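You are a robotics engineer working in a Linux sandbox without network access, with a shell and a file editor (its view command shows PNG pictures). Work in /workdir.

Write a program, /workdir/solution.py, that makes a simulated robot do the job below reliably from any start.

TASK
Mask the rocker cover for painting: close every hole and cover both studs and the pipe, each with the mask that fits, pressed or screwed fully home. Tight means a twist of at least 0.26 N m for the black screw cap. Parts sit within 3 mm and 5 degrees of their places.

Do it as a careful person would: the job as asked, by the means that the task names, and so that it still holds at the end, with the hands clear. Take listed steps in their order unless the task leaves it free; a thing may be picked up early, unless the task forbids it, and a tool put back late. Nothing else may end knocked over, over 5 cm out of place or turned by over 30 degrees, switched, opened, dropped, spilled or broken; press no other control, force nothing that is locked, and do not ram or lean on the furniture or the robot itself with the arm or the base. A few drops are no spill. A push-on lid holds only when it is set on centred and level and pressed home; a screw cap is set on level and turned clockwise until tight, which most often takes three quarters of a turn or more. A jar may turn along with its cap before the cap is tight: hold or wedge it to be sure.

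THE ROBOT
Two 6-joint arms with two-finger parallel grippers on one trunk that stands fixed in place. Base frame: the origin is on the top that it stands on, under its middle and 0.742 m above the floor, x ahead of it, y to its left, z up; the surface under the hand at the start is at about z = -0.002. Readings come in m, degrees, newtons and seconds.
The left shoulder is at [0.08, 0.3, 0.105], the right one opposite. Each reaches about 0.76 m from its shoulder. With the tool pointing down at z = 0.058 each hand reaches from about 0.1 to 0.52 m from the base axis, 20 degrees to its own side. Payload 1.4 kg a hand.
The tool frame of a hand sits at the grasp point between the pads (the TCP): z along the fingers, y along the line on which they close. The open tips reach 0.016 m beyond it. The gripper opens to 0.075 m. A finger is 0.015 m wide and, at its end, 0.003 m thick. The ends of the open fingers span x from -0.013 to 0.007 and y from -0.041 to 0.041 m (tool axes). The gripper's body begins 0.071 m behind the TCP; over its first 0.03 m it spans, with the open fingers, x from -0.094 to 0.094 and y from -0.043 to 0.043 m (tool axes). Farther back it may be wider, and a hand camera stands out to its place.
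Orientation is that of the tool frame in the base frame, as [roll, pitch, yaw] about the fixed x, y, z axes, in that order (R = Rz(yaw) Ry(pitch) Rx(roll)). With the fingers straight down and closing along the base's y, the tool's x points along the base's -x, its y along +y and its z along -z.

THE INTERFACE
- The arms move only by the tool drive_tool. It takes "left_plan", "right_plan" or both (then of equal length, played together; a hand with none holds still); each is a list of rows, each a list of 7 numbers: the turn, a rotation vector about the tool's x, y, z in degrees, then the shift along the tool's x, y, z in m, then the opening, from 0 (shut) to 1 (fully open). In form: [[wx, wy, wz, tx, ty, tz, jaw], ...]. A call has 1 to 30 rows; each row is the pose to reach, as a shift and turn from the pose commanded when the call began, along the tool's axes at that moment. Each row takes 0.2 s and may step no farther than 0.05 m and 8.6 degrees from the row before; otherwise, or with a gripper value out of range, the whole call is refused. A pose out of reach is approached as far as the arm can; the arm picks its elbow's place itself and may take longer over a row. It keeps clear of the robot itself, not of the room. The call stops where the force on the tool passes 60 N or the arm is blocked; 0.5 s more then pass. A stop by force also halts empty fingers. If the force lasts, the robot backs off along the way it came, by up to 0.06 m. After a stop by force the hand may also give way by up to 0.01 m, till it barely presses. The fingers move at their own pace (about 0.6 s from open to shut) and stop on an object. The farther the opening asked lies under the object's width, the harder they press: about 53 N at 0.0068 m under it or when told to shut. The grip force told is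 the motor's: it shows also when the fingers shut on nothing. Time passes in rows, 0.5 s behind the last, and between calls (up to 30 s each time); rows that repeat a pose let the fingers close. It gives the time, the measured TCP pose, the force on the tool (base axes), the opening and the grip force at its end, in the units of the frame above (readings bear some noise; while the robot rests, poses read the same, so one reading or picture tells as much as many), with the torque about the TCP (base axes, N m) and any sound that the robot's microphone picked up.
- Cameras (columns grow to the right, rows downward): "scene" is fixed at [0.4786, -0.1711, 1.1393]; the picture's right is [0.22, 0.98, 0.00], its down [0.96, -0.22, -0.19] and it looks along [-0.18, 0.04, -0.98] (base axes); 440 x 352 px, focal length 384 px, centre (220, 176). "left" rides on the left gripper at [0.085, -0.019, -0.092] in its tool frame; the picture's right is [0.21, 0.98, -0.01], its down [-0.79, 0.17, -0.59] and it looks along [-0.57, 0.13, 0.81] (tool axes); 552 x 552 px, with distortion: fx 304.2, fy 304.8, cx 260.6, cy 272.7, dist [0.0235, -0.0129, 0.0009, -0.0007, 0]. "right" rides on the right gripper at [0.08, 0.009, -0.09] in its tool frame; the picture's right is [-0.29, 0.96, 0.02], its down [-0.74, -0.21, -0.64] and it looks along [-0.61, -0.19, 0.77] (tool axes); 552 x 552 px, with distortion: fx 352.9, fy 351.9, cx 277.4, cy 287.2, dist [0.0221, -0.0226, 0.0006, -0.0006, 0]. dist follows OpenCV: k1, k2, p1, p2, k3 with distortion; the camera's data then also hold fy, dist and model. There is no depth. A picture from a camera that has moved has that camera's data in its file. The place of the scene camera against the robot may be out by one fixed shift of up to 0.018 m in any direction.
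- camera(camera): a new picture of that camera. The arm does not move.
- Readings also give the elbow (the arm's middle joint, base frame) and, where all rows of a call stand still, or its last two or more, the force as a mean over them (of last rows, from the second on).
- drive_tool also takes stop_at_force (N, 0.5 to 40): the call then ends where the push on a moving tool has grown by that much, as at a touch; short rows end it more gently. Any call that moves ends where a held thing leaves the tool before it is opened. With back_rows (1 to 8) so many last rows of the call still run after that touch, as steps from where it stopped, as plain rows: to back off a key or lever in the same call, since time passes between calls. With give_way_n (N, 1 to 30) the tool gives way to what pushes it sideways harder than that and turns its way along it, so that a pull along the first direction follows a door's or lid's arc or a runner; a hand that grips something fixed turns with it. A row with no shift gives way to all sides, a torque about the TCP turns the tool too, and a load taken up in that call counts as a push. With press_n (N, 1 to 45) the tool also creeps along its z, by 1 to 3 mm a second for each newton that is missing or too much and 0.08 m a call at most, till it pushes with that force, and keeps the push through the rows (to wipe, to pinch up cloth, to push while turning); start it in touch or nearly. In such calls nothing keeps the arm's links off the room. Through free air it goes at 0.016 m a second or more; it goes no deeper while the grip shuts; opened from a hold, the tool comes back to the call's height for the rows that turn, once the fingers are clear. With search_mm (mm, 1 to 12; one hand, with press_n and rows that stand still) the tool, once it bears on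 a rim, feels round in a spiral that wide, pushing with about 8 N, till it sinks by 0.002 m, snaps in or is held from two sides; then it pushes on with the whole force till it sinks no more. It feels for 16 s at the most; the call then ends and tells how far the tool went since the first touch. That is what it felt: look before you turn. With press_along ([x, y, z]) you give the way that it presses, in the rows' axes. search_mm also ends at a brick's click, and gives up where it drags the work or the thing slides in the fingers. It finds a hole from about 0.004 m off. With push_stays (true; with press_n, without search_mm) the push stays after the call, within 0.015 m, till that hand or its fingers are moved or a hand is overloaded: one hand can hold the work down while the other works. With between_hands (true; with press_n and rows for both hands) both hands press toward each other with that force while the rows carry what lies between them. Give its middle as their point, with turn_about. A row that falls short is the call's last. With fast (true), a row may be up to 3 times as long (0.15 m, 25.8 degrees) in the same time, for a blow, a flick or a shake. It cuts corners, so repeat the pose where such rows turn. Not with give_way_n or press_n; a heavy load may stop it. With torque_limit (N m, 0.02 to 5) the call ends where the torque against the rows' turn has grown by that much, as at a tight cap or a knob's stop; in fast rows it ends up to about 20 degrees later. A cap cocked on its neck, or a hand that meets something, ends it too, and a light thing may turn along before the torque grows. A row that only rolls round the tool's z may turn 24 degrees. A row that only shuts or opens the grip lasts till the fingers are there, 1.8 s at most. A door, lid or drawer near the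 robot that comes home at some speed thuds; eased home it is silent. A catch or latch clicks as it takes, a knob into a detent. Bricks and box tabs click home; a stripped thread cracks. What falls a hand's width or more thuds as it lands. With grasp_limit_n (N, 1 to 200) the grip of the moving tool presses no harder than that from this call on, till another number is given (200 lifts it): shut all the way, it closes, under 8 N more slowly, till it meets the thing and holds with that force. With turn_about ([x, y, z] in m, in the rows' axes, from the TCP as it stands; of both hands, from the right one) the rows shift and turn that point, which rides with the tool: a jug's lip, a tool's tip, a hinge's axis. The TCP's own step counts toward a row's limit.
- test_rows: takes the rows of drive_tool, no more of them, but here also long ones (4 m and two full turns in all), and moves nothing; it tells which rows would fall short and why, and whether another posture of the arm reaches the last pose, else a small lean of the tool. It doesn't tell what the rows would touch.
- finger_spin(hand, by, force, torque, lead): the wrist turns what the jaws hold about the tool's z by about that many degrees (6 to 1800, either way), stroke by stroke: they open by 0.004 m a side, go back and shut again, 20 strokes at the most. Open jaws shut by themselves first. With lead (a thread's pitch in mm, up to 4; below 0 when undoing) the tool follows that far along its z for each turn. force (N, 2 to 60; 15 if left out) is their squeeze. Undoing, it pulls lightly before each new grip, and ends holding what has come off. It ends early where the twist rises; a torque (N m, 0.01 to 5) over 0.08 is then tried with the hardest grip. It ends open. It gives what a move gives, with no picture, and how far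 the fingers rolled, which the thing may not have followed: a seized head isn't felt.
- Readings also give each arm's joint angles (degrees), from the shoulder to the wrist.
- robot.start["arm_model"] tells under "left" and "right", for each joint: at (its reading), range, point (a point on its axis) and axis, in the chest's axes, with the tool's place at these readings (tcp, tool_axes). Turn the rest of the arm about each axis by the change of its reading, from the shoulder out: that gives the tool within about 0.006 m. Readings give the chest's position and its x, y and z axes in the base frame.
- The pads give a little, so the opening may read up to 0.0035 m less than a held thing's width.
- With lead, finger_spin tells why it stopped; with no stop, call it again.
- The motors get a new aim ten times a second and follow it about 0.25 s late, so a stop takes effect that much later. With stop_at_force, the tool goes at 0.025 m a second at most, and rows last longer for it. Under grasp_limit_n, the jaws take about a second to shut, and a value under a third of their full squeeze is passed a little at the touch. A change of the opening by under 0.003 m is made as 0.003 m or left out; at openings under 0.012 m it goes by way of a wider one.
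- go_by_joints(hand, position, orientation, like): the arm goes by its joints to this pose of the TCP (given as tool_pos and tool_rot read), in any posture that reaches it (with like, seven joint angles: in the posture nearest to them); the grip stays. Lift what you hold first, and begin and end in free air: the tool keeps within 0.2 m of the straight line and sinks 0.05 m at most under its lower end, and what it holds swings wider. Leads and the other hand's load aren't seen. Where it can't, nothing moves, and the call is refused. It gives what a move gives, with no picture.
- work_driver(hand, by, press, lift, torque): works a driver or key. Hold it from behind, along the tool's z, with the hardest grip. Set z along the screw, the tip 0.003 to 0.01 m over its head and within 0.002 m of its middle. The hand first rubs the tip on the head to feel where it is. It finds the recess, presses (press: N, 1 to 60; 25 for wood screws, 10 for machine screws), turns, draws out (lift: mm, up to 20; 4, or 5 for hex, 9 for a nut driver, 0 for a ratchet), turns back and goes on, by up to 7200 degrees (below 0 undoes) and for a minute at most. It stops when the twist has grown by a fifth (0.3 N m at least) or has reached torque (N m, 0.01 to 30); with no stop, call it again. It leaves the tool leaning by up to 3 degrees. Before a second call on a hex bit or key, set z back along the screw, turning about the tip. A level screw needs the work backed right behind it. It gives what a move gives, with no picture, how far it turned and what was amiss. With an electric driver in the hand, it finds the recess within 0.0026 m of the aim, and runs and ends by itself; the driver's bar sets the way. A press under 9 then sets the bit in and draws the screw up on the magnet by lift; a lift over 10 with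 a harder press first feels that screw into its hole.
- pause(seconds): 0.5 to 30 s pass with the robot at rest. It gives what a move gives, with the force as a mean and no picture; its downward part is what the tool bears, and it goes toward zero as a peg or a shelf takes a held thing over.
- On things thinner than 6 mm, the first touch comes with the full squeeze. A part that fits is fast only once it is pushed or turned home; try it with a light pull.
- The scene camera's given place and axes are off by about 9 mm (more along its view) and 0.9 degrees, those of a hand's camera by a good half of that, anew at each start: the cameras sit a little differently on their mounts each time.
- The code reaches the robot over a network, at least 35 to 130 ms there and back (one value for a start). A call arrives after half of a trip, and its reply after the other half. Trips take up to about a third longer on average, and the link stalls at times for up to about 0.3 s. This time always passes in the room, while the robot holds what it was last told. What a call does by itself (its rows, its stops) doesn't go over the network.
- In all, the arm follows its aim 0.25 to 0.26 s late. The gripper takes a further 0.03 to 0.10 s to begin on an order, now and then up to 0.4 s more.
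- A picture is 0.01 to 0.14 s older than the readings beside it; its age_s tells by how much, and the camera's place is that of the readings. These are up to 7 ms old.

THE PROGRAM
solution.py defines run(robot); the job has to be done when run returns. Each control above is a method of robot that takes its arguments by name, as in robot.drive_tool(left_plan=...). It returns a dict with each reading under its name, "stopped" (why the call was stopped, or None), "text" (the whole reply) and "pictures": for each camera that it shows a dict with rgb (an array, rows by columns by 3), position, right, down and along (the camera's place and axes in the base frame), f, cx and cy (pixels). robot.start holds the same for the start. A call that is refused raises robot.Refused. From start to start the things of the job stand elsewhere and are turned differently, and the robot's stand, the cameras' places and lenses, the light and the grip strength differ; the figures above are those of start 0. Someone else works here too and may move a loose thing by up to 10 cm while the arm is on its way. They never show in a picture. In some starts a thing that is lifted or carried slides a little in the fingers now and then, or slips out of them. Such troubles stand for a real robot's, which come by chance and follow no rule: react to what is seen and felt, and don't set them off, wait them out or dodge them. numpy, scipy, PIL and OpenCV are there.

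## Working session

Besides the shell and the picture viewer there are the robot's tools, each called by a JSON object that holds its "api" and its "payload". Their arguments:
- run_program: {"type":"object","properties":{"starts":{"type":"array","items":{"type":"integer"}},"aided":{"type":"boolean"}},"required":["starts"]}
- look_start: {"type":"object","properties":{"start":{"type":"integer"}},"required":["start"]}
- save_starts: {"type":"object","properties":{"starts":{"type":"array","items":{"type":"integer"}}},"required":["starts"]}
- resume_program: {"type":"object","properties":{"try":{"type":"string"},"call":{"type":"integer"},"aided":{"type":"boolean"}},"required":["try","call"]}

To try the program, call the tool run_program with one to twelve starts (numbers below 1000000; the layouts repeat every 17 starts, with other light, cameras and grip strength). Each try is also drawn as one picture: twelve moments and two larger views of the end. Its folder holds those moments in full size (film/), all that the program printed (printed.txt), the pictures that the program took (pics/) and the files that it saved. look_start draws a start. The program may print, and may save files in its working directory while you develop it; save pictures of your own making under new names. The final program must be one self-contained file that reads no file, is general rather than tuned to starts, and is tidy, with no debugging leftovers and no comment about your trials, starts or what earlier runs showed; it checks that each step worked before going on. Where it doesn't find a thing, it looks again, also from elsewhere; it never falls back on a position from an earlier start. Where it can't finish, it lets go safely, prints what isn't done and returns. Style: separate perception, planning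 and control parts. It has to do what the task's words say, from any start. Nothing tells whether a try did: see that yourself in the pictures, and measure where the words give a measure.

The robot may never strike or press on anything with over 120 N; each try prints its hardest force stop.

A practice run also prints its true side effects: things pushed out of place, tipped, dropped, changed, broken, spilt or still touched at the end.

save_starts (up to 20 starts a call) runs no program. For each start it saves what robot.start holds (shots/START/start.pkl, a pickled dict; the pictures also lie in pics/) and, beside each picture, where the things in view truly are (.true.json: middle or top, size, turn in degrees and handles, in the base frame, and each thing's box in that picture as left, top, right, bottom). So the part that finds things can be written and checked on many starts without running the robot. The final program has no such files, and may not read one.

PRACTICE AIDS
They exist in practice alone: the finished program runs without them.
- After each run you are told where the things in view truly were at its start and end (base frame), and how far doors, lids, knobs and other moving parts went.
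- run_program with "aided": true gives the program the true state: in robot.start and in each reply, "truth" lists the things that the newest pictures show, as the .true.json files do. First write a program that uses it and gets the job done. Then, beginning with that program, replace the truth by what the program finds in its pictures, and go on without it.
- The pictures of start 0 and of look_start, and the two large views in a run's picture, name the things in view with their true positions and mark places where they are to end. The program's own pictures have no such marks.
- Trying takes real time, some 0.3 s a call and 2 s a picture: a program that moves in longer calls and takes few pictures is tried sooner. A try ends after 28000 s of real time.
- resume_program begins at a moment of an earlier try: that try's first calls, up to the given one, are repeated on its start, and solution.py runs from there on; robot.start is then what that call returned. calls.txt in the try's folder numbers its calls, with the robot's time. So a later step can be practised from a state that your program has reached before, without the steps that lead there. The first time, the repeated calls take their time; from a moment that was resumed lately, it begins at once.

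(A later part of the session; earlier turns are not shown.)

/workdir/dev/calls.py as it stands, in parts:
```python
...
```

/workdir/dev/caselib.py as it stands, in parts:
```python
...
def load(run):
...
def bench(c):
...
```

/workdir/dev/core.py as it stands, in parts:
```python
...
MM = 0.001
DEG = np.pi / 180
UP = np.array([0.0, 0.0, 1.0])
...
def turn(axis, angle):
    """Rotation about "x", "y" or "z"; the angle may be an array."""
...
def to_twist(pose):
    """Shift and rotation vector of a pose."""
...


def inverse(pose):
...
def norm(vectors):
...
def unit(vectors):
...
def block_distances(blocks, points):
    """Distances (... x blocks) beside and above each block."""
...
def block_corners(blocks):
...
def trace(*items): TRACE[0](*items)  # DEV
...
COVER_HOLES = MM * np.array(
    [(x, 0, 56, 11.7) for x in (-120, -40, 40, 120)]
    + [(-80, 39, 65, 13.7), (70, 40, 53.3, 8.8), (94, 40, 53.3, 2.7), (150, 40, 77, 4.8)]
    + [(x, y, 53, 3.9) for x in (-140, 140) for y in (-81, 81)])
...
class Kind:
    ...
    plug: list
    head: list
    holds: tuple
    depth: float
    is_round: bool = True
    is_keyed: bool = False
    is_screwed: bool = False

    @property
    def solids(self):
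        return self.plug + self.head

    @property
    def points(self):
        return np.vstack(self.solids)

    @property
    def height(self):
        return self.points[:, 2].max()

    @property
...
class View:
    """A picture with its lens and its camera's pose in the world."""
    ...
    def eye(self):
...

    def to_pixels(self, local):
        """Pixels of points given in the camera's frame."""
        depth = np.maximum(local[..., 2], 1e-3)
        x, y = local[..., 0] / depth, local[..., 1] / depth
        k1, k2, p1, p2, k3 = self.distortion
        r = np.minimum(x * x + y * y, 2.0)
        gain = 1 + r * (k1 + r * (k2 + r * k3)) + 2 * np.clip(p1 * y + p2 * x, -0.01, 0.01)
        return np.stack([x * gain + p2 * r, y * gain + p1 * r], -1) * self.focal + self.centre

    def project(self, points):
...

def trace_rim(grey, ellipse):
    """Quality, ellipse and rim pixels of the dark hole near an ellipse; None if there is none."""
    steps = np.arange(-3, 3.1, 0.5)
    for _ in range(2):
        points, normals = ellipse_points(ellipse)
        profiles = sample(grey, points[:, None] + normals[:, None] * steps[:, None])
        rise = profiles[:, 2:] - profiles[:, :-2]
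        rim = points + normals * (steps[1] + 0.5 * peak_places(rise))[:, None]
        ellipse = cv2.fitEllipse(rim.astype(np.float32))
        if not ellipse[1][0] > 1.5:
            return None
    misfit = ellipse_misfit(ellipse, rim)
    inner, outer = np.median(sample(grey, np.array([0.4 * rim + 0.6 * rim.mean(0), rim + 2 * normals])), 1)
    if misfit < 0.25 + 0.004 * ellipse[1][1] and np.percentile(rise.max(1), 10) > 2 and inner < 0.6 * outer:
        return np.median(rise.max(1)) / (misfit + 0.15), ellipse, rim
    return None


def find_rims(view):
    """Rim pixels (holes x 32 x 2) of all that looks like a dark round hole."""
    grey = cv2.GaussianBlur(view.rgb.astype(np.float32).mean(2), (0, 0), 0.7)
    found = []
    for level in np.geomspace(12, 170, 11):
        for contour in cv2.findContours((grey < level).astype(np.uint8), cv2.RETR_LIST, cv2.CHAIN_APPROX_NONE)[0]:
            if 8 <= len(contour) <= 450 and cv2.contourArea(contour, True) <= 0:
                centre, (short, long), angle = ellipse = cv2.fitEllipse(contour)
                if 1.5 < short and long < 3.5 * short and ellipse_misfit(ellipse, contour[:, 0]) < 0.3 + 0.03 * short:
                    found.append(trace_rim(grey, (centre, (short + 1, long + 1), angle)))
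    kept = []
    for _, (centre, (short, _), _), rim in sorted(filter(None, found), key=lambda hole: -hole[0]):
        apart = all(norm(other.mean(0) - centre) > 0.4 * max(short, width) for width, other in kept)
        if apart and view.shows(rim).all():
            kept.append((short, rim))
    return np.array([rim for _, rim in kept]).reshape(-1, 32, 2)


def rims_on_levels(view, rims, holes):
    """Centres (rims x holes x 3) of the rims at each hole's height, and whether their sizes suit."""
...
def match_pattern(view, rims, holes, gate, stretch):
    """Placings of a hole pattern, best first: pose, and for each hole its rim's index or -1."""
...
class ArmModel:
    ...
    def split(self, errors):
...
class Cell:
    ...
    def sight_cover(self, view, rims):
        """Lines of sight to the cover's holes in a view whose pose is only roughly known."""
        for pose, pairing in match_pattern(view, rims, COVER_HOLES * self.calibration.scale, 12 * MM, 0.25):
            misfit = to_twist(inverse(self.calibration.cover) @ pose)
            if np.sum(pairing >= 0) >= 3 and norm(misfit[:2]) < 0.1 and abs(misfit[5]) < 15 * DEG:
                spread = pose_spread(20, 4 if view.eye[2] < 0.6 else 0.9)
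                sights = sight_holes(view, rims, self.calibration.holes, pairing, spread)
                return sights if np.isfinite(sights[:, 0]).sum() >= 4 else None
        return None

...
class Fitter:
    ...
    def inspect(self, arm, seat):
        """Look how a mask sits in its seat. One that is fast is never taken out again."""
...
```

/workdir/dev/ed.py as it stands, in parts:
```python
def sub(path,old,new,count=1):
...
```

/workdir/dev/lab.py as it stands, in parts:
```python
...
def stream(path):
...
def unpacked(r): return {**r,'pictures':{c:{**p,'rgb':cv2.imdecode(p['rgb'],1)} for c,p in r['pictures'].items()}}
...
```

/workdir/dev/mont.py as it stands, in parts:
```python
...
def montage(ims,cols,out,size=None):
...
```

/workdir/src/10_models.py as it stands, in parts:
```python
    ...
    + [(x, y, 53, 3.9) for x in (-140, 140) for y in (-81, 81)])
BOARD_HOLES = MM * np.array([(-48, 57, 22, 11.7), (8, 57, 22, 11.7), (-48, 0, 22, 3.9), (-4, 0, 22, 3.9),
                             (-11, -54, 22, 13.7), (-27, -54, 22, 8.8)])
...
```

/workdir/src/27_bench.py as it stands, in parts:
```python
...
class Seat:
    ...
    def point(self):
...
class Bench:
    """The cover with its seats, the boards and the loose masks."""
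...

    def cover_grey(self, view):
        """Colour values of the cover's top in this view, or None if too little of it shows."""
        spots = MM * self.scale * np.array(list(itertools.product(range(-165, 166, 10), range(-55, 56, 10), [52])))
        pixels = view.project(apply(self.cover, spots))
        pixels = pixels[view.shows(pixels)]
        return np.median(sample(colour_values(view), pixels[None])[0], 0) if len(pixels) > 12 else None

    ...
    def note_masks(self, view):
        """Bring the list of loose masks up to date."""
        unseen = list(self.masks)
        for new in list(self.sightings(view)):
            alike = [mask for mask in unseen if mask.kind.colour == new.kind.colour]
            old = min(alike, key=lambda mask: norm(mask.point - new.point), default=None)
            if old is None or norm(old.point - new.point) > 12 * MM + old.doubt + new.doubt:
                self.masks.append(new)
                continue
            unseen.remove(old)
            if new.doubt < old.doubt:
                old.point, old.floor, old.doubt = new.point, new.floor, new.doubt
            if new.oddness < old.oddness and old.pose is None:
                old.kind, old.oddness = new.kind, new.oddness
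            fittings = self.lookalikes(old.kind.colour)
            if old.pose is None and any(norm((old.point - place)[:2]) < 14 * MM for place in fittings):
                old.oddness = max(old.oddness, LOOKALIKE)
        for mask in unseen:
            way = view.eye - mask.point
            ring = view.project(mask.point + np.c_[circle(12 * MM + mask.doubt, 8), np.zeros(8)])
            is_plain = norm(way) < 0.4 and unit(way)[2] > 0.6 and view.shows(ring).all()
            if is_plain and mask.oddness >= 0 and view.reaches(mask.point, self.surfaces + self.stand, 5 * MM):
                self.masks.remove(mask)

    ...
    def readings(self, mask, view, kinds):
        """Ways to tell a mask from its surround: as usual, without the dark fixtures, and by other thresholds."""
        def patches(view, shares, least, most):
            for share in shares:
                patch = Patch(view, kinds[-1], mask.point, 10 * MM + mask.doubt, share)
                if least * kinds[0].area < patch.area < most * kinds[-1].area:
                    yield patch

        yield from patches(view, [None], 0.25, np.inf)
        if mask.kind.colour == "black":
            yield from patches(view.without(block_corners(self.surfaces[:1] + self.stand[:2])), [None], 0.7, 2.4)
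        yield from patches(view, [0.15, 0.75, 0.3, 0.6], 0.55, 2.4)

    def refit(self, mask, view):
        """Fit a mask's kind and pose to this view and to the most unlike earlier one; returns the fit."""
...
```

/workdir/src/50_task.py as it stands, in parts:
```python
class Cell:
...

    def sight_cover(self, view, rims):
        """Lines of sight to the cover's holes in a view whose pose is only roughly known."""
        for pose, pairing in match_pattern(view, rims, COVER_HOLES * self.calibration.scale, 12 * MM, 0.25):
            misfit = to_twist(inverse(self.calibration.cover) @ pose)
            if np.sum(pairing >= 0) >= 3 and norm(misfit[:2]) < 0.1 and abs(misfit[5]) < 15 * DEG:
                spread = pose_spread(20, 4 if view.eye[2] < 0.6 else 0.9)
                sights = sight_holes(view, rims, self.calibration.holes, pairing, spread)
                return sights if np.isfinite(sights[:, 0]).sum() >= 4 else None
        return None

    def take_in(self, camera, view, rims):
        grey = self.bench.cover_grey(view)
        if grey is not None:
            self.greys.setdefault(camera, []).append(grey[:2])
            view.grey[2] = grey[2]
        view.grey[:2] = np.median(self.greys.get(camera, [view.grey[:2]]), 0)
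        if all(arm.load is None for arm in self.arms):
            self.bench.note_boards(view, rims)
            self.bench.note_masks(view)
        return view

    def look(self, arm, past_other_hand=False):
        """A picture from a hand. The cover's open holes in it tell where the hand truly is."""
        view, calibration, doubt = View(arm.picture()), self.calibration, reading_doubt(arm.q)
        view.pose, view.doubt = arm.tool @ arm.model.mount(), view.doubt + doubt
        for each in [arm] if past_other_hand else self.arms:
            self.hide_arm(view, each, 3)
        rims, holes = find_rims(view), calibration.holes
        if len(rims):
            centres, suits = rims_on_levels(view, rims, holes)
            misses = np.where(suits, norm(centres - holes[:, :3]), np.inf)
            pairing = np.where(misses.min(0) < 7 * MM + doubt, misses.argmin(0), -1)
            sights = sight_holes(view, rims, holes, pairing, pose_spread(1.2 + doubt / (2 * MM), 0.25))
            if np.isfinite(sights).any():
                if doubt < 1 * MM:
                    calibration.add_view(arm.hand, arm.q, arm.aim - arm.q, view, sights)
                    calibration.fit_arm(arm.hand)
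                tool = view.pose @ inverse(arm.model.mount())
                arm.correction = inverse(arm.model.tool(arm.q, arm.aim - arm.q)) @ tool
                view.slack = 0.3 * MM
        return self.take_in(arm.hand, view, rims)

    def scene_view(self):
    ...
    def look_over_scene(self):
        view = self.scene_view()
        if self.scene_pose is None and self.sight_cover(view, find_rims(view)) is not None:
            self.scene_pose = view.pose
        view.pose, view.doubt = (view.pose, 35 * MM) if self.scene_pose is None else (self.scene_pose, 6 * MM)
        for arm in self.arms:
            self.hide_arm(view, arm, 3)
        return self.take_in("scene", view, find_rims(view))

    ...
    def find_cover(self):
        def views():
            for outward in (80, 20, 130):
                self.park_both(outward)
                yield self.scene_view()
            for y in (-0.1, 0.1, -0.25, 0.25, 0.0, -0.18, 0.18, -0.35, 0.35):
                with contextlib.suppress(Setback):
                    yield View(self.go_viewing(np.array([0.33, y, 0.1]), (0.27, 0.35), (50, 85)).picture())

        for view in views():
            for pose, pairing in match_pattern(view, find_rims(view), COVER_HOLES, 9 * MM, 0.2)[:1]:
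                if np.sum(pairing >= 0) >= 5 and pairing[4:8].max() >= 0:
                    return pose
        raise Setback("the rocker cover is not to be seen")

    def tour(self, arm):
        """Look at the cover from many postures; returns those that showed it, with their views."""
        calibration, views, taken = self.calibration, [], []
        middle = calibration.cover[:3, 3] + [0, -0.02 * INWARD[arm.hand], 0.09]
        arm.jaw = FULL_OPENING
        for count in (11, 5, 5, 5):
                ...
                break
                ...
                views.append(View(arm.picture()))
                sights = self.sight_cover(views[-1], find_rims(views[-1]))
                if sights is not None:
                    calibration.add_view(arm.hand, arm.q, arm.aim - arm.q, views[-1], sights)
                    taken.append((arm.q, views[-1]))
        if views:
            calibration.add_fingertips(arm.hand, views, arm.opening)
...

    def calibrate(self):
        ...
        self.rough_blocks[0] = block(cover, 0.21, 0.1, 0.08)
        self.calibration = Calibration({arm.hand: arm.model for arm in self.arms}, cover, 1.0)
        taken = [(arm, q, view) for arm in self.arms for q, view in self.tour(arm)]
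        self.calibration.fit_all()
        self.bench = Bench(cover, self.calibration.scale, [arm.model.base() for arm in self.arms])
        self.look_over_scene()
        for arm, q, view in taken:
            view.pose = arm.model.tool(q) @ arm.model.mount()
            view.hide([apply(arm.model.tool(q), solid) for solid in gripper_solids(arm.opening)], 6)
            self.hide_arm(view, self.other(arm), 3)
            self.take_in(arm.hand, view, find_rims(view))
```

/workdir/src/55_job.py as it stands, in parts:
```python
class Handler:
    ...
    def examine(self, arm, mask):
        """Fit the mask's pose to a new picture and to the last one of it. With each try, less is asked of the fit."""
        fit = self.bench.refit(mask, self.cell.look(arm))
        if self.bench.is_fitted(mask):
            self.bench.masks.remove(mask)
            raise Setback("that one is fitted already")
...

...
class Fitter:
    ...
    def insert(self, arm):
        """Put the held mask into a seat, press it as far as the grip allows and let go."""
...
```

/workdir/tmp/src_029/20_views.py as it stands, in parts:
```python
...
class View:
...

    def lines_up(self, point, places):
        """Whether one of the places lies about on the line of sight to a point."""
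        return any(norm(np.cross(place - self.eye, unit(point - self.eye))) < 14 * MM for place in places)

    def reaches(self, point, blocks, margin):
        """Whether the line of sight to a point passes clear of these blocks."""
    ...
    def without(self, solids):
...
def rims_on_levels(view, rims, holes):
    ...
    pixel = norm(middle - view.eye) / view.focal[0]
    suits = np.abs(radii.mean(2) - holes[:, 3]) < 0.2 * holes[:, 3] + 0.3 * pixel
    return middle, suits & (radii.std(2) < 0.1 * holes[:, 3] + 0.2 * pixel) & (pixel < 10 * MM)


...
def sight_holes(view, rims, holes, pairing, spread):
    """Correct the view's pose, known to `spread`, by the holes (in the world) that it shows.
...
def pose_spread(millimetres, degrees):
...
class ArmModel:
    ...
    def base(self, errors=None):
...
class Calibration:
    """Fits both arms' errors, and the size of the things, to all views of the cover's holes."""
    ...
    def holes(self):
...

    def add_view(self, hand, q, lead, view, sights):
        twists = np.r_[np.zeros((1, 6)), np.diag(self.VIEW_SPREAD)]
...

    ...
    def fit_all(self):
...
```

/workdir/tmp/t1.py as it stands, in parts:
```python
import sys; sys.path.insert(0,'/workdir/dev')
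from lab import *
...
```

```bash
cd /workdir && cp -r src tmp/src_035 && cat > tmp/e1.py <<'E'
import sys; sys.path.insert(0,'/workdir/dev')
from ed import sub
B='/workdir/src/27_bench.py'; T='/workdir/src/50_task.py'; J='/workdir/src/55_job.py'; V='/workdir/src/20_views.py'
sub(V,'''    def lines_up(self, point, places):
        """Whether one of the places lies about on the line of sight to a point."""
        return any(norm(np.cross(place - self.eye, unit(point - self.eye))) < 14 * MM for place in places)
''','''    def off_line(self, point, place):
        """How far a place lies from the line of sight to a point."""
        return norm(np.cross(place - self.eye, unit(point - self.eye)))

    def lines_up(self, point, places):
        return any(self.off_line(point, place) < 14 * MM for place in places)
''')
sub(B,'''            old = min(alike, key=lambda mask: norm(mask.point - new.point), default=None)
            if old is None or norm(old.point - new.point) > 12 * MM + old.doubt + new.doubt:''','''            old = min(alike, key=lambda mask: view.off_line(new.point, mask.point), default=None)
            if old is None or view.off_line(new.point, old.point) > 12 * MM + old.doubt + new.doubt:''')
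sub(B,'''    def cover_grey(self, view):''','''    def screens(self, mask):
        """The surfaces that rise close beside a mask of known pose, and so may hide it."""
        distances = zip(self.surfaces, *block_distances(self.surfaces, mask.point))
        return [surface for surface, beside, above in distances
                if mask.pose is not None and above < 0 < beside < mask.kind.radius - above]

    def cover_grey(self, view):''')
sub(B,'''        """Ways to tell a mask from its surround: as usual, without the dark fixtures, and by other thresholds."""''',
'''        """Ways to tell a mask from its surround: as usual, without screens or dark fixtures, by other thresholds."""''')
sub(B,'''        yield from patches(view, [None], 0.25, np.inf)
''','''        yield from patches(view, [None], 0.25, np.inf)
        if screens := self.screens(mask):
            yield from patches(view.without(block_corners(screens)[:, 1::2]), [None], 0.25, np.inf)
''')
E
python tmp/e1.py; sh dev/tr.sh 035_169 560 1160 130 | grep -v "test row\|no free way\|held #\|press\|entry\|screw " | head -150
```

```text
[574 t787] seated #81 yellow tilt 2 ov 0.94/1.22 [-0 0.5 -0.7]
[574 t787] search 80
[583 t799] examine #82 black [178.3 -465.8 15.2] tilt 2 ov 0.95/1.54 0
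[583 t799] plan right 14 0 25 0 [-68 1 123 52 1 30]
[586 t803] examine #83 black [178.1 -465.7 15.3] tilt 1 ov 0.95/1.53 0
[589 t809] grip [-0.5 -0.2 0.1] 11 11.1 53.9
[606 t838] examine #85 black [150.5 30.7 15.6] tilt 3 ov 0.95/1.59 0
[606 t838] plan right 14 0 25 0 [81 16 104 51 -5 -4]
[612 t849] examine #86 black [151.9 31.5 16.8] tilt 1 ov 0.94/1.58 0
[615 t855] grip [0.6 0.3 0.8] 11 11.1 54.1
[629 t875] examine #88 black [343.6 -428.1 15.2] tilt 1 ov 0.96/1.57 0
[629 t875] plan right 14 0 25 0 [-31 19 102 55 0 9]
[632 t878] examine #89 black [343.1 -428 15.2] tilt 2 ov 0.97/1.53 0
[635 t884] grip [-0.1 0.1 -0.2] 11 11.1 54.2
[646 t902] next yellow bung [272.1 -240.8 65.1] 0.158 1
[649 t905] examine #91 yellow [265.9 -294.3 46.2] tilt 16 ov 0.98/1.22 53.1
[649 t905] SETBACK yellow bung that one is fitted already ['pick', 'examine']
[649 t905] next yellow bung [407.8 -305.3 65.1] 0.19 1
[652 t910] examine #92 yellow [423.7 -312 55.4] tilt 3 ov 0.86/1.34 53.1
[652 t910] SETBACK yellow bung that one is fitted already ['pick', 'examine']
[652 t910] next yellow bung [247.1 -426.4 12] 0.81 1
[655 t916] examine #93 yellow [244.3 -427.4 8] tilt 99 ov 0.89/1.39 0
[655 t916] plan right 9.56 0 26 90 [-44 15 114 55 2 12]
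[658 t920] examine #94 yellow [243.9 -426.9 8.1] tilt 100 ov 0.90/1.38 0
[661 t926] grip [0.5 0.1 0.2] 12 10.4 53.6
[668 t940] handover [258.3 -83.8 105.2] [82 -17 128 58 19 -85] [-47 20 86 51 35 -27] 70
[670 t940] offered #97 yellow tilt 109 ov 0.88/1.30 [-0 -1.3 -0]
[674 t948] grip [0.8 0.1 1] 7.52 5.9 53.7
[685 t969] handover [382.1 43.1 101.8] [-19 29 93 59 49 -62] [39 -22 141 -4 -11 58] -10
[687 t969] offered #100 yellow tilt 66 ov 0.77/0.91 [-0.5 1.1 -0.4]
[695 t980] grip [-0.6 1.2 0.2] 12 10.7 53.8
[720 t1015] seated #104 yellow tilt 2 ov 0.96/1.29 [-0.2 -0.5 1.8]
[720 t1015] search 80
[726 t1024] next yellow bung [241.6 -289.1 19] 0.116 1
[729 t1028] examine #105 yellow [266.7 -272.4 26.6] tilt 7 ov 0.88/1.08 7.02
[729 t1028] SETBACK yellow bung no way to grip it ['pick']
[729 t1028] next yellow bung [433.6 -30.2 65.1] 0.201 1
[733 t1036] examine #106 yellow [462.7 -33.6 55.2] tilt 3 ov 0.89/1.26 53.1
[733 t1036] SETBACK yellow bung that one is fitted already ['pick', 'examine']
[733 t1036] next yellow bung [407.6 -306.3 65.1] 0.211 1
[736 t1041] examine #107 yellow [422.5 -311.3 55.9] tilt 3 ov 0.94/1.37 53.1
[736 t1041] SETBACK yellow bung that one is fitted already ['pick', 'examine']
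[736 t1041] next yellow bung [266.7 -272.4 26.6] 0.116 2
[739 t1045] examine #108 yellow [262.7 -288.9 56.5] tilt 3 ov 0.96/1.38 53.1
[739 t1045] SETBACK yellow bung that one is fitted already ['pick', 'examine']
[739 t1045] search 20
[747 t1056] examine #109 black [-38.9 -445.9 42.4] tilt 34 ov 0.45/0.63 22.1
[747 t1056] next yellow bung [433.6 -30.5 65.1] 0.201 1
[751 t1064] examine #110 yellow [461.8 -32.9 55.6] tilt 3 ov 0.88/1.30 53.1
[751 t1064] SETBACK yellow bung that one is fitted already ['pick', 'examine']
[751 t1064] next yellow bung [407.7 -305.8 65.1] 0.277 1
[754 t1068] examine #111 yellow [422.7 -311.1 55.8] tilt 2 ov 0.92/1.34 53.1
[754 t1068] SETBACK yellow bung that one is fitted already ['pick', 'examine']
[754 t1068] search 130
[760 t1079] next yellow bung [433.2 -30.1 65.1] 0.123 1
[764 t1087] examine #112 yellow [462.3 -34.3 55.8] tilt 2 ov 0.89/1.30 53.1
[764 t1087] SETBACK yellow bung that one is fitted already ['pick', 'examine']
[764 t1087] next yellow bung [407.7 -305.6 65.1] 0.13 1
[767 t1091] examine #113 yellow [423.6 -312.4 56.1] tilt 4 ov 0.96/1.39 53.1
[767 t1091] SETBACK yellow bung that one is fitted already ['pick', 'examine']
[767 t1091] next yellow bung [240.9 -287.3 19] 0.21 1
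[770 t1094] examine #114 yellow [288.2 -305.8 24.3] tilt 21 ov 0.96/1.14 7.02
[770 t1094] SETBACK yellow bung no way to grip it ['pick']
[770 t1094] next yellow bung [288.2 -305.8 24.3] 0.21 2
[773 t1100] examine #115 yellow [262.8 -288.7 56] tilt 2 ov 0.95/1.39 53.1
[773 t1100] SETBACK yellow bung that one is fitted already ['pick', 'examine']
[773 t1100] search [0.5 -0.2 0]
[776 t1103] next yellow bung [181.8 -562.5 12] 1.33 1
[779 t1107] examine #116 yellow [177.5 -565.5 8.9] tilt 98 ov 0.93/1.31 0
[779 t1107] plan right 15.6 2 47.1 0 [-76 23 99 58 3 59]
[782 t1110] examine #117 yellow [177.6 -564.3 9.3] tilt 97 ov 0.91/1.31 0
[795 t1126] grip [-1.8 1.3 -1.3] 33.1 30.7 53.5
[796 t1128] stopped stopped in row 6 (right hand): the held thing left the tool []
[798 t1130] SETBACK yellow bung stopped in row 6 (right hand): the held thing left the tool ['pick', 'lift', 'reach', 'travel', 'c
[802 t1132] SETBACK yellow bung it has slipped out of the fingers ['advance', 'see_held']
[805 t1135] examine #119 black [140.3 -744.5 21.9] tilt 64 ov 0.21/0.30 0
[805 t1135] next yellow bung [199 -595.1 12] 0 1
[808 t1141] examine #120 yellow [196.8 -600 11.4] tilt 108 ov 0.91/1.22 0
[808 t1141] plan right 14.2 1 21.5 70 [-66 32 84 59 0 -17]
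[812 t1148] examine #121 yellow [196.7 -601.1 9.4] tilt 101 ov 0.94/1.39 0
[812 t1148] plan right 14.5 1 21.5 80 [-66 29 90 53 0 -20]
[815 t1150] examine #122 yellow [196.8 -601 9.2] tilt 101 ov 0.94/1.37 0
[818 t1156] grip [0.2 -0.9 -0.5] 7.52 6.3 54
[825 t1168] set down yellow bung [312.8 -435.4 8.9]
[828 t1172] next yellow bung [240.3 -288.2 19] 0.0696 1
[831 t1174] examine #124 yellow [275.2 -274 25.6] tilt 1 ov 0.97/1.08 7.02
[831 t1174] SETBACK yellow bung no way to grip it ['pick']
[831 t1174] next yellow bung [407.9 -305.9 65.1] 0.13 1
[834 t1179] examine #125 yellow [423.2 -312.1 55.5] tilt 3 ov 0.93/1.34 53.1
[834 t1179] SETBACK yellow bung that one is fitted already ['pick', 'examine']
[834 t1179] next yellow bung [433.2 -30.3 65.1] 0.161 1
[837 t1182] examine #126 yellow [462.1 -33.1 55.4] tilt 3 ov 0.89/1.28 53.1
[837 t1182] SETBACK yellow bung that one is fitted already ['pick', 'examine']
[837 t1182] next yellow bung [312.8 -435.4 8.9] 0 2
[840 t1187] examine #127 yellow [312.3 -437.3 7.4] tilt 98 ov 0.97/1.41 0
[840 t1187] plan right 14.8 1 21.5 80 [-25 14 113 47 2 -36]
[843 t1190] examine #128 yellow [312.5 -435.9 7.4] tilt 98 ov 0.98/1.42 0
[848 t1198] grip [-0.5 -0.4 -0.8] 7.52 6.3 54.1
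[855 t1211] set down yellow bung [344.3 -414 8.9]
[858 t1216] next yellow bung [275.2 -274 25.6] 0.0696 2
[861 t1219] examine #130 yellow [262.5 -290.7 56.1] tilt 3 ov 0.94/1.37 53.1
[861 t1219] SETBACK yellow bung that one is fitted already ['pick', 'examine']
[861 t1219] next yellow bung [344.3 -414 8.9] 0 3
[864 t1222] examine #131 yellow [345.3 -411.3 9] tilt 100 ov 0.92/1.41 0
[864 t1222] plan right 14.6 1 21.5 80 [-36 14 113 46 -1 51]
[867 t1227] examine #132 yellow [345.6 -412.7 8.9] tilt 101 ov 0.92/1.39 0
[870 t1232] grip [-0.1 0 -0.4] 7.52 6.3 54.1
[871 t1234] stopped stopped in row 7 (right hand): the held thing left the tool []
[873 t1236] SETBACK yellow bung stopped in row 7 (right hand): the held thing left the tool ['pick', 'lift', 'reach', 'travel', 'c
[877 t1238] SETBACK yellow bung it has slipped out of the fingers ['advance', 'see_held']
[877 t1238] next yellow bung [370.5 -396.8 12] 0 1
[880 t1241] examine #134 yellow [369.5 -398 7.7] tilt 100 ov 0.92/1.41 0
[880 t1241] plan right 16 2 47.1 0 [-28 19 107 47 -10 4]
[883 t1245] examine #135 yellow [370 -397.9 8.8] tilt 99 ov 0.94/1.42 0
[897 t1263] grip [-2 -0.2 -0.3] 33.1 30.3 54.3
[904 t1273] set down yellow bung [341.8 -423 7.3]
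[907 t1278] next yellow bung [433.1 -30.4 65.1] 0.142 1
[910 t1282] examine #137 yellow [463.2 -34.7 55.6] tilt 2 ov 0.91/1.31 53.1
[910 t1282] SETBACK yellow bung that one is fitted already ['pick', 'examine']
[910 t1282] next yellow bung [241.4 -288.1 19] 0.253 1
[913 t1286] examine #138 yellow [283 -310 17.5] tilt 3 ov 0.95/1.19 0
[913 t1286] SETBACK yellow bung no way to grip it ['pick']
[913 t1286] next yellow bung [407.8 -305.2 65.1] 0.803 1
[916 t1290] examine #139 yellow [423.3 -311.4 55.3] tilt 2 ov 0.89/1.36 53.1
[916 t1290] SETBACK yellow bung that one is fitted already ['pick', 'examine']
[916 t1290] next yellow bung [341.8 -423 7.3] 0 2
[919 t1294] examine #140 yellow [341.8 -423.9 7.2] tilt 99 ov 0.96/1.41 0
[919 t1294] plan right 15.1 1 21.5 90 [-24 13 113 52 -10 -82]
[922 t1299] examine #141 yellow [340.7 -422.8 8.3] tilt 100 ov 0.94/1.38 0
[926 t1306] grip [-0.3 0 -1.6] 7.52 6.3 53.9
[933 t1319] set down yellow bung [327.3 -429.2 8.5]
[936 t1323] next yellow bung [283 -310 17.5] 0.253 2
[939 t1326] examine #143 yellow [262.2 -289.7 55.9] tilt 2 ov 0.98/1.69 53.1
[939 t1326] SETBACK yellow bung that one is fitted already ['pick', 'examine']
[939 t1326] next yellow bung [327.3 -429.2 8.5] 0 3
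[942 t1329] examine #144 yellow [326 -427.9 7.3] tilt 100 ov 0.92/1.33 0
[942 t1329] plan right 14.5 1 21.5 80 [-31 19 106 50 0 -1]
[945 t1332] examine #145 yellow [326.1 -428.6 6.4] tilt 100 ov 0.93/1.36 0
[948 t1338] grip [-0.1 -0.4 -0.8] 7.52 6.3 54
[955 t1348] set down yellow bung [334.3 -430.7 9.5]
[958 t1352] search [0.2 -0.2 0]
[968 t1372] examine #147 black [187.6 12.2 14] tilt 1 ov 0.97/1.54 0
[968 t1372] plan right -0.383 0 25 10 [74 8 114 42 0 7]
[971 t1376] examine #148 black [188.9 12 15.5] tilt 1 ov 0.94/1.52 0
[974 t1382] grip [-0.6 -0.8 -0.2] 11 11.1 54.2
[1002 t1413] seated #154 black tilt 2 ov 0.84/1.32 [-0.4 0.1 6.2]
[1005 t1415] seated #155 black tilt 2 ov 0.88/1.32 [-0.3 -0.2 6.5]
[1024 t1439] seated #156 black tilt 2 ov 0.88/1.26 [-0.1 -0.3 4.2]
[1050 t1472] seated #157 black tilt 2 ov 0.91/1.31 [-0 -0.2 2.6]
[1074 t1501] seated #158 black tilt 2 ov 0.91/1.31 [-0.1 -0.2 1.2]Traceback (most recent call last):
  File "/workdir/tmp/e1.py", line 4, in <module>
    sub(V,'''    def lines_up(self, point, places):
    ~~~^^^^^^^^^^^^^^^^^^^^^^^^^^^^^^^^^^^^^^^^^^^^
            """Whether one of the places lies about on the line of sight to a point."""
            ^^^^^^^^^^^^^^^^^^^^^^^^^^^^^^^^^^^^^^^^^^^^^^^^^^^^^^^^^^^^^^^^^^^^^^^^^^^
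    ...<6 lines>...
            return any(self.off_line(point, place) < 14 * MM for place in places)
            ^^^^^^^^^^^^^^^^^^^^^^^^^^^^^^^^^^^^^^^^^^^^^^^^^^^^^^^^^^^^^^^^^^^^^
    ''')
    ^^^^
  File "/workdir/dev/ed.py", line 2, in sub
    path='/workdir/'+path; s=open(path).read()
                             ~~~~^^^^^^
FileNotFoundError: [Errno 2] No such file or directory: '/workdir//workdir/src/20_views.py'
```

```bash
cd /workdir && sed -i "s#'/workdir/src#'src#g" tmp/e1.py && python tmp/e1.py; python dev/calls.py 035_169 0 40 | grep camera | head; python dev/show.py 035_169 600 3 7:3:260,170 725:3:260,170; cat > tmp/t1.py <<'E'
import sys,glob; sys.path.insert(0,'/workdir/dev')
from lab import *
import core
from core import *
for d in sorted(glob.glob('/workdir/runs/03[0-5]_start*')):
    L=stream(d+'/log.pkl'); out=[]
    for n,l in enumerate(L[:130]):
        if l[0]=='camera' and l[1]['camera']=='scene':
            v=View(list(unpacked(l[2])['pictures'].values())[0]); r=find_rims(v)
            m=match_pattern(v,r,COVER_HOLES,9*MM,0.2)
            out.append((n,''.join('%x'%i for i in np.flatnonzero(m[0][1]>=0)) if m else ''))
    print(d[-12:],out,end='; ')
E
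python tmp/t1.py
```

```text
1 camera left
2 camera right
7 camera scene
12 camera scene
17 camera scene
20 camera right
26 camera left
29 camera left
32 camera left
35 camera left
030_start101 [(7, '014578'), (87, '0124578')]; 030_start109 [(7, '01235'), (85, '01235')]; 030_start110 [(7, '012358'), (86, '0123458')]; 030_start111 [(7, '01235'), (102, '01235')]; 030_start112 [(7, '012358'), (84, '01235')]; 030_start113 [(7, '012345'), (86, '012345')]; 030_start114 [(7, '012345'), (86, '012345a')]; 030_start115 [(7, '0123458'), (88, '0123458')]; /030_start40 [(7, '012345'), (81, '012345')]; /030_start41 [(7, '0123457'), (86, '0123457a')]; Traceback (most recent call last):
  File "/workdir/tmp/t1.py", line 6, in <module>
    L=stream(d+'/log.pkl'); out=[]
  File "/workdir/dev/lab.py", line 7, in stream
    with open(path,'rb') as f:
         ~~~~^^^^^^^^^^^
FileNotFoundError: [Errno 2] No such file or directory: '/workdir/runs/031_start11/log.pkl'
```

View /workdir/tmp/a.png

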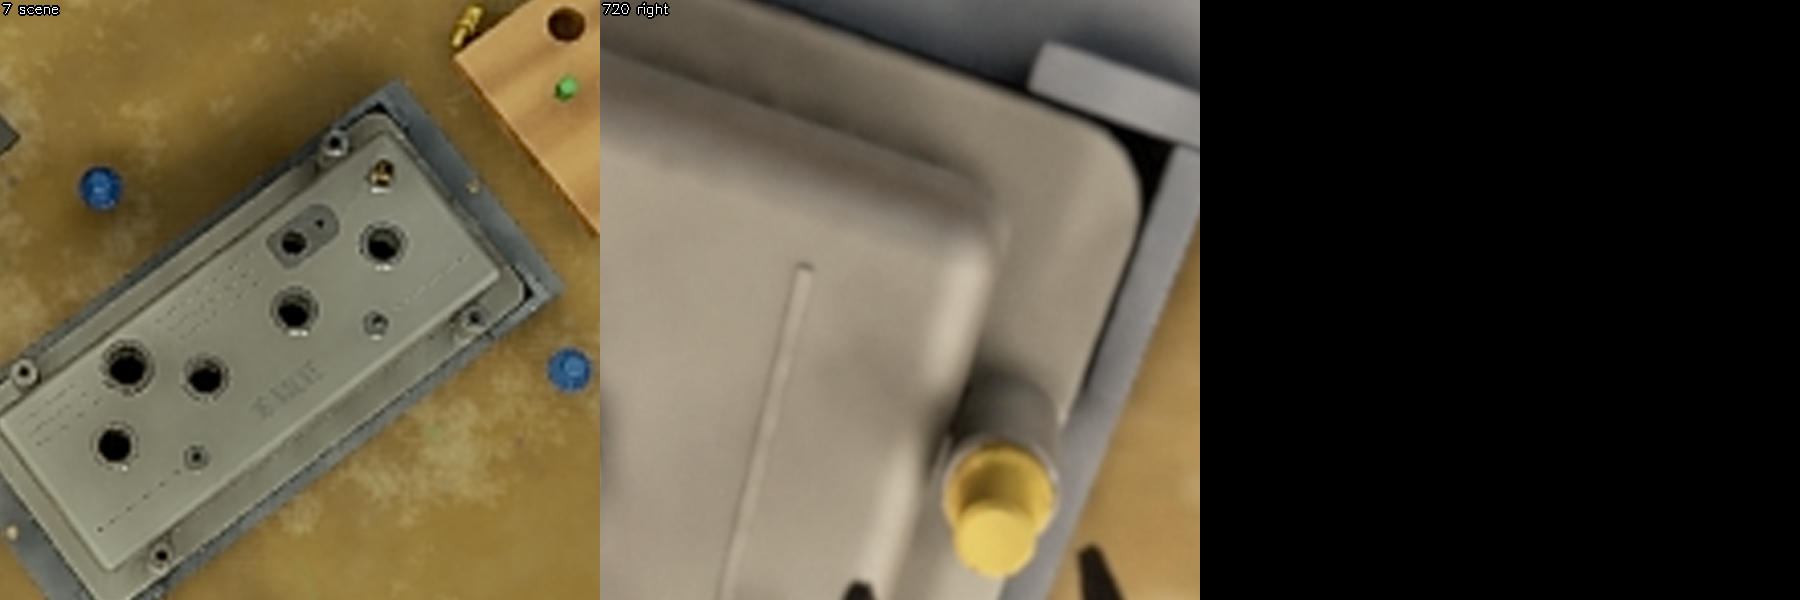

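```bash
cd /workdir && cat > tmp/mkscenes.py <<'E'
import sys,glob,os; sys.path.insert(0,'/workdir/dev')
from lab import *
S={}
for d in sorted(glob.glob('/workdir/runs/0[123]*_start*')):
    if not os.path.exists(d+'/log.pkl'): continue
    n=int(d.split('start')[-1]); pics=[]
    try:
      with open(d+'/log.pkl','rb') as f:
        for i in range(130):
            l=pickle.load(f)
            if l[0]=='camera' and l[1]['camera']=='scene': pics.append(list(unpacked(l[2])['pictures'].values())[0])
    except Exception as e: pass
    if pics: S[n]=pics
pickle.dump(S,open('/workdir/tmp/scenes.pkl','wb')); print(len(S),sum(map(len,S.values())))
E
python tmp/mkscenes.py; cat > tmp/t2.py <<'E'
import sys,glob,os; sys.path.insert(0,'/workdir/dev')
from lab import *
import core
from core import *
S=pickle.load(open('/workdir/tmp/scenes.pkl','rb'))
import collections
c=collections.Counter()
for n,pics in sorted(S.items()):
    out=[]
    for p in pics:
        v=View(p); r=find_rims(v); m=match_pattern(v,r,COVER_HOLES,9*MM,0.2)
        out.append(''.join('%x'%i for i in np.flatnonzero(m[0][1]>=0)) if m else '')
        c[sum(ch in '012345' for ch in out[-1])]+=1
    if any(sum(ch in '012345' for ch in o)<5 for o in out): print(n,out)
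print(sorted(c.items()))
E
python tmp/t2.py
```

```text
69 151
2 ['014', '014', '045', '014']
5 ['01257', '0127']
13 ['0137', '01345', '0137']
44 ['0157', '013457', '01257', '012457']
50 ['015b', '014', '014b', '01b']
101 ['014578', '0124578']
130 ['0135', '0135', '0134', '0135']
158 ['013489b', '013489b']
160 ['012458', '01258']
168 ['01235', '0234']
169 ['035', '0245', '045', '035']
170 ['014589', '01245']
[(2, 1), (3, 14), (4, 13), (5, 39), (6, 84)]
```

```bash
cd /workdir && cat > tmp/t2.py <<'E'
import sys,glob,os,inspect; sys.path.insert(0,'/workdir/dev')
from lab import *
import core
from core import *
S=pickle.load(open('/workdir/tmp/scenes.pkl','rb'))
import collections
src=inspect.getsource(core.trace_rim)+inspect.getsource(core.find_rims)
def test(name,*subs):
    s=src
    for a,b in subs:
        assert a in s; s=s.replace(a,b)
    exec(s,vars(core))
    c=collections.Counter(); tot=0; flips=0; res=[]
    for n,pics in sorted(S.items()):
        yaws=[]
        for p in pics[:2]:
            v=View(p); r=core.find_rims(v); m=match_pattern(v,r,COVER_HOLES,9*MM,0.2); tot+=len(r)
            c[int((m[0][1][:6]>=0).sum()) if m else 0]+=1
            if m:
                yaws.append(m[0][0][1,0]); pa=m[0][1][:6]; k=np.flatnonzero(pa>=0)
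                if len(k)>=4:
                    z=rims_on_levels(v,r,COVER_HOLES)[0][pa[k],k][:,:2]@[1,1j]; w=COVER_HOLES[k,:2]@[1,1j]
                    A=np.c_[w,np.ones(len(w))]; res+=list(np.abs(A@np.linalg.lstsq(A,z)[0]-z))
        flips+=len(yaws)>1 and yaws[0]*yaws[1]<0
    print(name,sorted(c.items()),tot,'flips',flips,np.percentile(res,[50,90,99])*1000,flush=True)
test('base')
test('blur1',('(0, 0), 0.7','(0, 0), 1.0'))
test('mis.4',('0.25 + 0.004','0.4 + 0.004'))
test('both',('0.25 + 0.004','0.35 + 0.004'),('(0, 0), 0.7','(0, 0), 1.0'))
test('blur1.2',('(0, 0), 0.7','(0, 0), 1.25'))
E
time python tmp/t2.py
```

```text
base [(3, 8), (4, 10), (5, 38), (6, 82)] 2181 flips 1 [0.23 0.6  1.48]
blur1 [(3, 4), (4, 3), (5, 16), (6, 115)] 2296 flips 0 [0.29 0.75 1.28]
mis.4 [(3, 2), (4, 2), (5, 26), (6, 108)] 2414 flips 1 [0.27 0.75 2.09]
both [(3, 4), (5, 13), (6, 121)] 2458 flips 0 [0.3  0.78 1.38]
blur1.2 [(3, 4), (4, 4), (5, 12), (6, 118)] 1985 flips 0 [0.32 0.8  1.3 ]
real	0m57.989s
user	0m58.028s
sys	0m1.368s
```

```bash
cd /workdir && cat > tmp/e2.py <<'E'
import sys; sys.path.insert(0,'/workdir/dev')
from ed import sub
B='src/27_bench.py'; T='src/50_task.py'; J='src/55_job.py'; V='src/20_views.py'
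sub(V,'''    def to_pixels(self, local):''','''    @property
    def is_distant(self):
        return self.eye[2] > 0.6

    def to_pixels(self, local):''')
sub(V,'def trace_rim(grey, ellipse):','def trace_rim(grey, ellipse, roughness):')
sub(V,'if misfit < 0.25 + 0.004','if misfit < roughness + 0.004')
sub(V,'''    grey = cv2.GaussianBlur(view.rgb.astype(np.float32).mean(2), (0, 0), 0.7)
''','''    blur, roughness = (1.0, 0.42) if view.is_distant else (0.7, 0.25)
    grey = cv2.GaussianBlur(view.rgb.astype(np.float32).mean(2), (0, 0), blur)
''')
sub(V,'(short + 1, long + 1), angle)))','(short + 1, long + 1), angle), roughness))')
sub(T,'4 if view.eye[2] < 0.6 else 0.9','0.9 if view.is_distant else 4')
E
python tmp/e2.py; sh dev/build.sh; cat > tmp/t2.py <<'E'
import sys,glob,os; sys.path.insert(0,'/workdir/dev')
from lab import *
import core
from core import *
S=pickle.load(open('/workdir/tmp/scenes.pkl','rb'))
import collections
c=collections.Counter(); ims=[]; z=[]
for n,pics in sorted(S.items()):
    out=[]
    for p in pics:
        v=View(p); r=find_rims(v); m=match_pattern(v,r,COVER_HOLES,9*MM,0.2); z.append(v.eye[2])
        out.append(''.join('%x'%i for i in np.flatnonzero(m[0][1]>=0)) if m else '')
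        c[sum(ch in '012345' for ch in out[-1])]+=1
    if any(sum(ch in '012345' for ch in o)<5 for o in out):
        print(n,out); cc=v.project(m[0][0][:3,3]+.05*UP); im=cv2.warpAffine(v.rgb[...,::-1],np.c_[np.eye(2)*3,200-3*cc],(400,400),flags=cv2.INTER_CUBIC)
        for q in r: cv2.polylines(im,[((q-cc)*3+200).round().astype('i4')],True,(0,255,0))
        ims.append(im)
print(sorted(c.items()),min(z)); montage(ims,4,'/workdir/tmp/a.png')
E
python tmp/t2.py
```

```text
2 ['014', '014', '03', '014']
113 ['235', '235']
[(2, 1), (3, 5), (5, 14), (6, 131)] 0.6899
```

View /workdir/tmp/a.png

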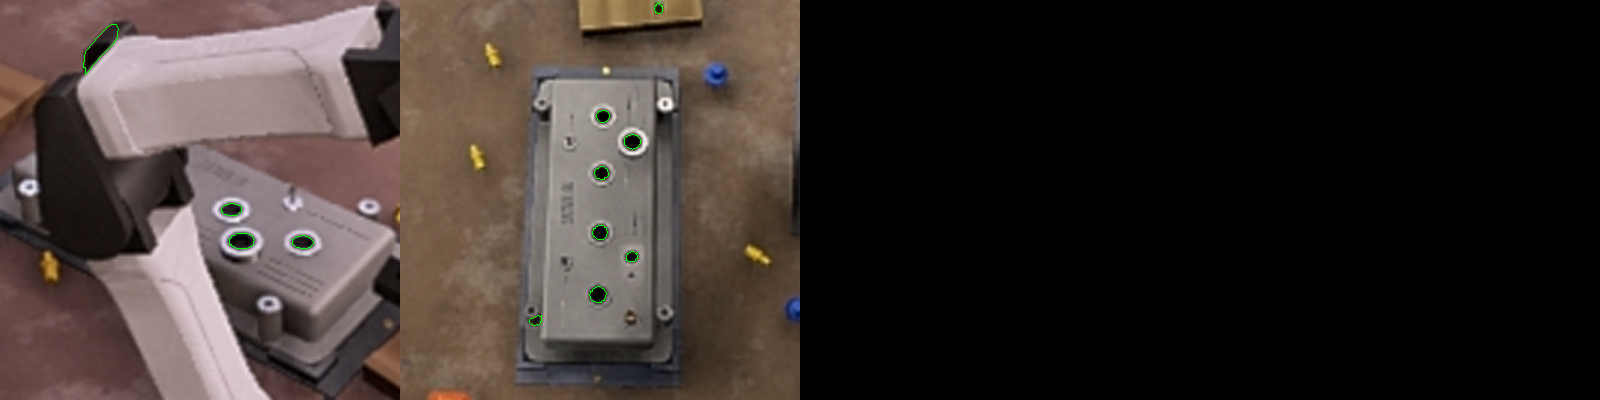

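```bash
cd /workdir && cat > tmp/e3.py <<'E'
import sys; sys.path.insert(0,'/workdir/dev')
from ed import sub
B='src/27_bench.py'; T='src/50_task.py'; J='src/55_job.py'; V='src/20_views.py'
sub(V,'''    suits = np.abs(radii.mean(2) - holes[:, 3]) < 0.2 * holes[:, 3] + 0.3 * pixel
''','''    suits = np.abs(radii.mean(2) + 0.15 * pixel - holes[:, 3]) < 0.2 * holes[:, 3] + 0.45 * pixel
''')
sub(V,'self.off_line(point, place) < 14 * MM for','self.off_line(point, place) < 8 * MM + max(self.doubt, 6 * MM) for')
sub(V,'''    def add_view(self, hand, q, lead, view, sights):''','''    def sight(self, view, rims):
        """Lines of sight to the cover's holes in a view whose pose is only roughly known; None if too few show."""
        for pose, pairing in match_pattern(view, rims, COVER_HOLES * self.scale, 12 * MM, 0.25):
            misfit = to_twist(inverse(self.cover) @ pose)
            if np.sum(pairing >= 0) >= 3 and norm(misfit[:2]) < 0.1 and abs(misfit[5]) < 15 * DEG:
                sights = sight_holes(view, rims, self.holes, pairing, pose_spread(20, 0.9 if view.is_distant else 4))
                is_seen = np.isfinite(sights[:, 0])
                return sights if is_seen.sum() >= (3 if view.is_distant and is_seen[ONE_SIDED].any() else 4) else None
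        return None

    def support(self, views_with_rims):
        """How many of the holes that tell which way round the cover stands show where they should."""
        sights = (self.sight(view, rims) for view, rims in views_with_rims)
        return sum(np.isfinite(each[ONE_SIDED, 0]).sum() for each in sights if each is not None)

    def add_view(self, hand, q, lead, view, sights):''')
sub('src/10_models.py','''BOARD_HOLES =''','''ONE_SIDED = slice(4, 8)  # the cover's holes that have no counterpart when it is turned end for end
BOARD_HOLES =''')
s=open('/workdir/'+T).read()
a=s.index('    def sight_cover('); b=s.index('    def take_in(')
s=s[:a]+s[b:]
open('/workdir/'+T,'w').write(s)
sub(T,'self.sight_cover(view, find_rims(view))','self.calibration.sight(view, find_rims(view))')
sub(T,'pairing[4:8].max()','pairing[ONE_SIDED].max()')
sub(T,'''returns those that showed it, with their views."""''','''returns posture, lead, view and rims of each look that showed it."""''')
sub(T,'''                sights = self.sight_cover(views[-1], find_rims(views[-1]))
                if sights is not None:
                    calibration.add_view(arm.hand, arm.q, arm.aim - arm.q, views[-1], sights)
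                    taken.append((arm.q, views[-1]))
''','''                rims = find_rims(views[-1])
                if calibration.sight(views[-1], rims) is not None:
                    taken.append((arm.q, arm.aim - arm.q, views[-1], rims))
''')
sub(T,'''        self.calibration = Calibration({arm.hand: arm.model for arm in self.arms}, cover, 1.0)
        taken = [(arm, q, view) for arm in self.arms for q, view in self.tour(arm)]
        self.calibration.fit_all()
        self.bench = Bench(cover, self.calibration.scale, [arm.model.base() for arm in self.arms])
        self.look_over_scene()
        for arm, q, view in taken:
''','''        self.calibration = calibration = Calibration({arm.hand: arm.model for arm in self.arms}, cover, 1.0)
        looks = [(arm, *look) for arm in self.arms for look in self.tour(arm)]
        calibration.settle_heading([look[-2:] for look in looks])
        for arm, q, lead, view, rims in looks:
            if (sights := calibration.sight(view, rims)) is not None:
                calibration.add_view(arm.hand, q, lead, view, sights)
        calibration.fit_all()
        self.bench = Bench(calibration.cover, calibration.scale, [arm.model.base() for arm in self.arms])
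        self.look_over_scene()
        for arm, q, _, view, rims in looks:
''')
sub(T,'''            self.take_in(arm.hand, view, find_rims(view))
''','''            self.take_in(arm.hand, view, rims)
''')
sub(V,'''    def support(self, views_with_rims):
        """How many of the holes that tell which way round the cover stands show where they should."""
        sights = (self.sight(view, rims) for view, rims in views_with_rims)
        return sum(np.isfinite(each[ONE_SIDED, 0]).sum() for each in sights if each is not None)
''','''    def settle_heading(self, looks):
        """Turn the cover end for end if more of its one-sided holes then show in these views and rims."""
        def support(cover):
            sights = itertools.starmap(Calibration(self.models, cover, self.scale).sight, looks)
            return sum(np.isfinite(each[ONE_SIDED, 0]).sum() for each in sights if each is not None)

        trace("heading", support(self.cover), support(self.cover @ turn("z", np.pi)))  # DEV
        self.cover = max(self.cover @ turn("z", np.array([0, np.pi])), key=support)
''')
sub(J,'''        fit = self.bench.refit(mask, self.cell.look(arm))
''','''        view, screens = self.cell.look(arm), self.bench.screens(mask)
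        if mask.patches and screens and not view.reaches(mask.point, screens, 0.0):
            return
        fit = self.bench.refit(mask, view)
''')
sub(J,'''        """Fit the mask's pose to a new picture and to the last one of it. With each try, less is asked of the fit."""
''','''        """Fit the mask's pose to a new picture and to the last one of it. With each try, less is asked of the fit.

        Where something beside it hides a mask that has just been seen, its pose stays as it is."""
''')
E
python tmp/e3.py; sh dev/build.sh; python dev/lint.py | grep -v "unused const"; python tmp/t2.py; cat dev/rp.py; cat dev/wrap.py
```

```text
2 ['014', '014', '03', '014']
[(2, 1), (3, 3), (5, 11), (6, 136)] 0.6899
# replay a run up to a call; gives the Cell
import sys; sys.path.insert(0,'/workdir/dev')
from lab import *
import core
def replay(run,upto):
    TRACE[0]=lambda *a:0; core.print=lambda *a:0; S={}; init=core.Cell.__init__
    def init2(C,*a): init(C,*a); S['C']=C
    core.Cell.__init__=init2
    try: core.run(Replay(run.replace('_','_start'),upto))
    except End as e: print('ended',e); S['C'].tb=e.__traceback__
    return S['C']
# the job with tracing, and a verdict from the truth
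import sys; sys.path.insert(0,'/workdir/dev')
from lab import *
import core,cases,shutil
def world(R,B):
    t0=R.fixed['rocker cover']; return B.cover@inverse(shift(*t0['centre'][:2],R.fixed['mask board']['foot_top_z'][0])@turn('z',t0['yaw']*DEG))
def run(robot):
    shutil.copy('/workdir/dev/core.py','core_used.py')
    R=Log(robot); T=Tracer(R); cases.record(R,T); S={}
    init=core.Cell.__init__
    def init2(C,*a): init(C,*a); S['C']=T.cell=C
    core.Cell.__init__=init2
    core.print=lambda *a:trace('PRINT',*a) if a[0].startswith(('Not done','All','The')) else 0
    R.cap=2200
    import exp; exp.setup(R)
    try: core.run(R)
    except End: trace('CAPPED')
    except Exception: trace('CRASH',traceback.format_exc()[-1200:])
    try:
        R.cap=1e9; C=S['C']; B=C.bench; seen=[]; t=T.now()
        if R.truth:
            R.camera(camera='scene'); seen+=R.truth
            for x in (-90,90):
                with contextlib.suppress(core.Setback): C.look_around(B.on_cover(x)[:3,3]); seen+=R.truth
            W=world(R,B); out=[]; bad=0
            for seat in B.seats:
                mid=apply(seat.home,seat.kind.middle[None])[0]
                d,tilt=min([(apply(W,np.array([t['centre']]))[0]-mid,t['tilt']) for t in seen if t['name']==seat.kind.name],key=lambda e:norm(e[0]),default=(np.ones(3),0))
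                ok=norm(d[:2])<.004 and abs(d[2])<.0022 and tilt<5; bad+=not ok
                out.append(seat.kind.name[:3]+(f'{d[2]/MM:+.1f}' if norm(d)<.03 else '-')+(f'/{tilt:.0f}' if tilt>2 and norm(d)<.03 else '')+'!'*(not ok)+'?'*(not seat.is_fast))
            trace('VERDICT',bad,f't={t:.0f}',' '.join(out))
            for arm in C.arms: C.park(arm,80)
    except Exception: trace('CRASH2',traceback.format_exc()[-600:])
    T.close()
```

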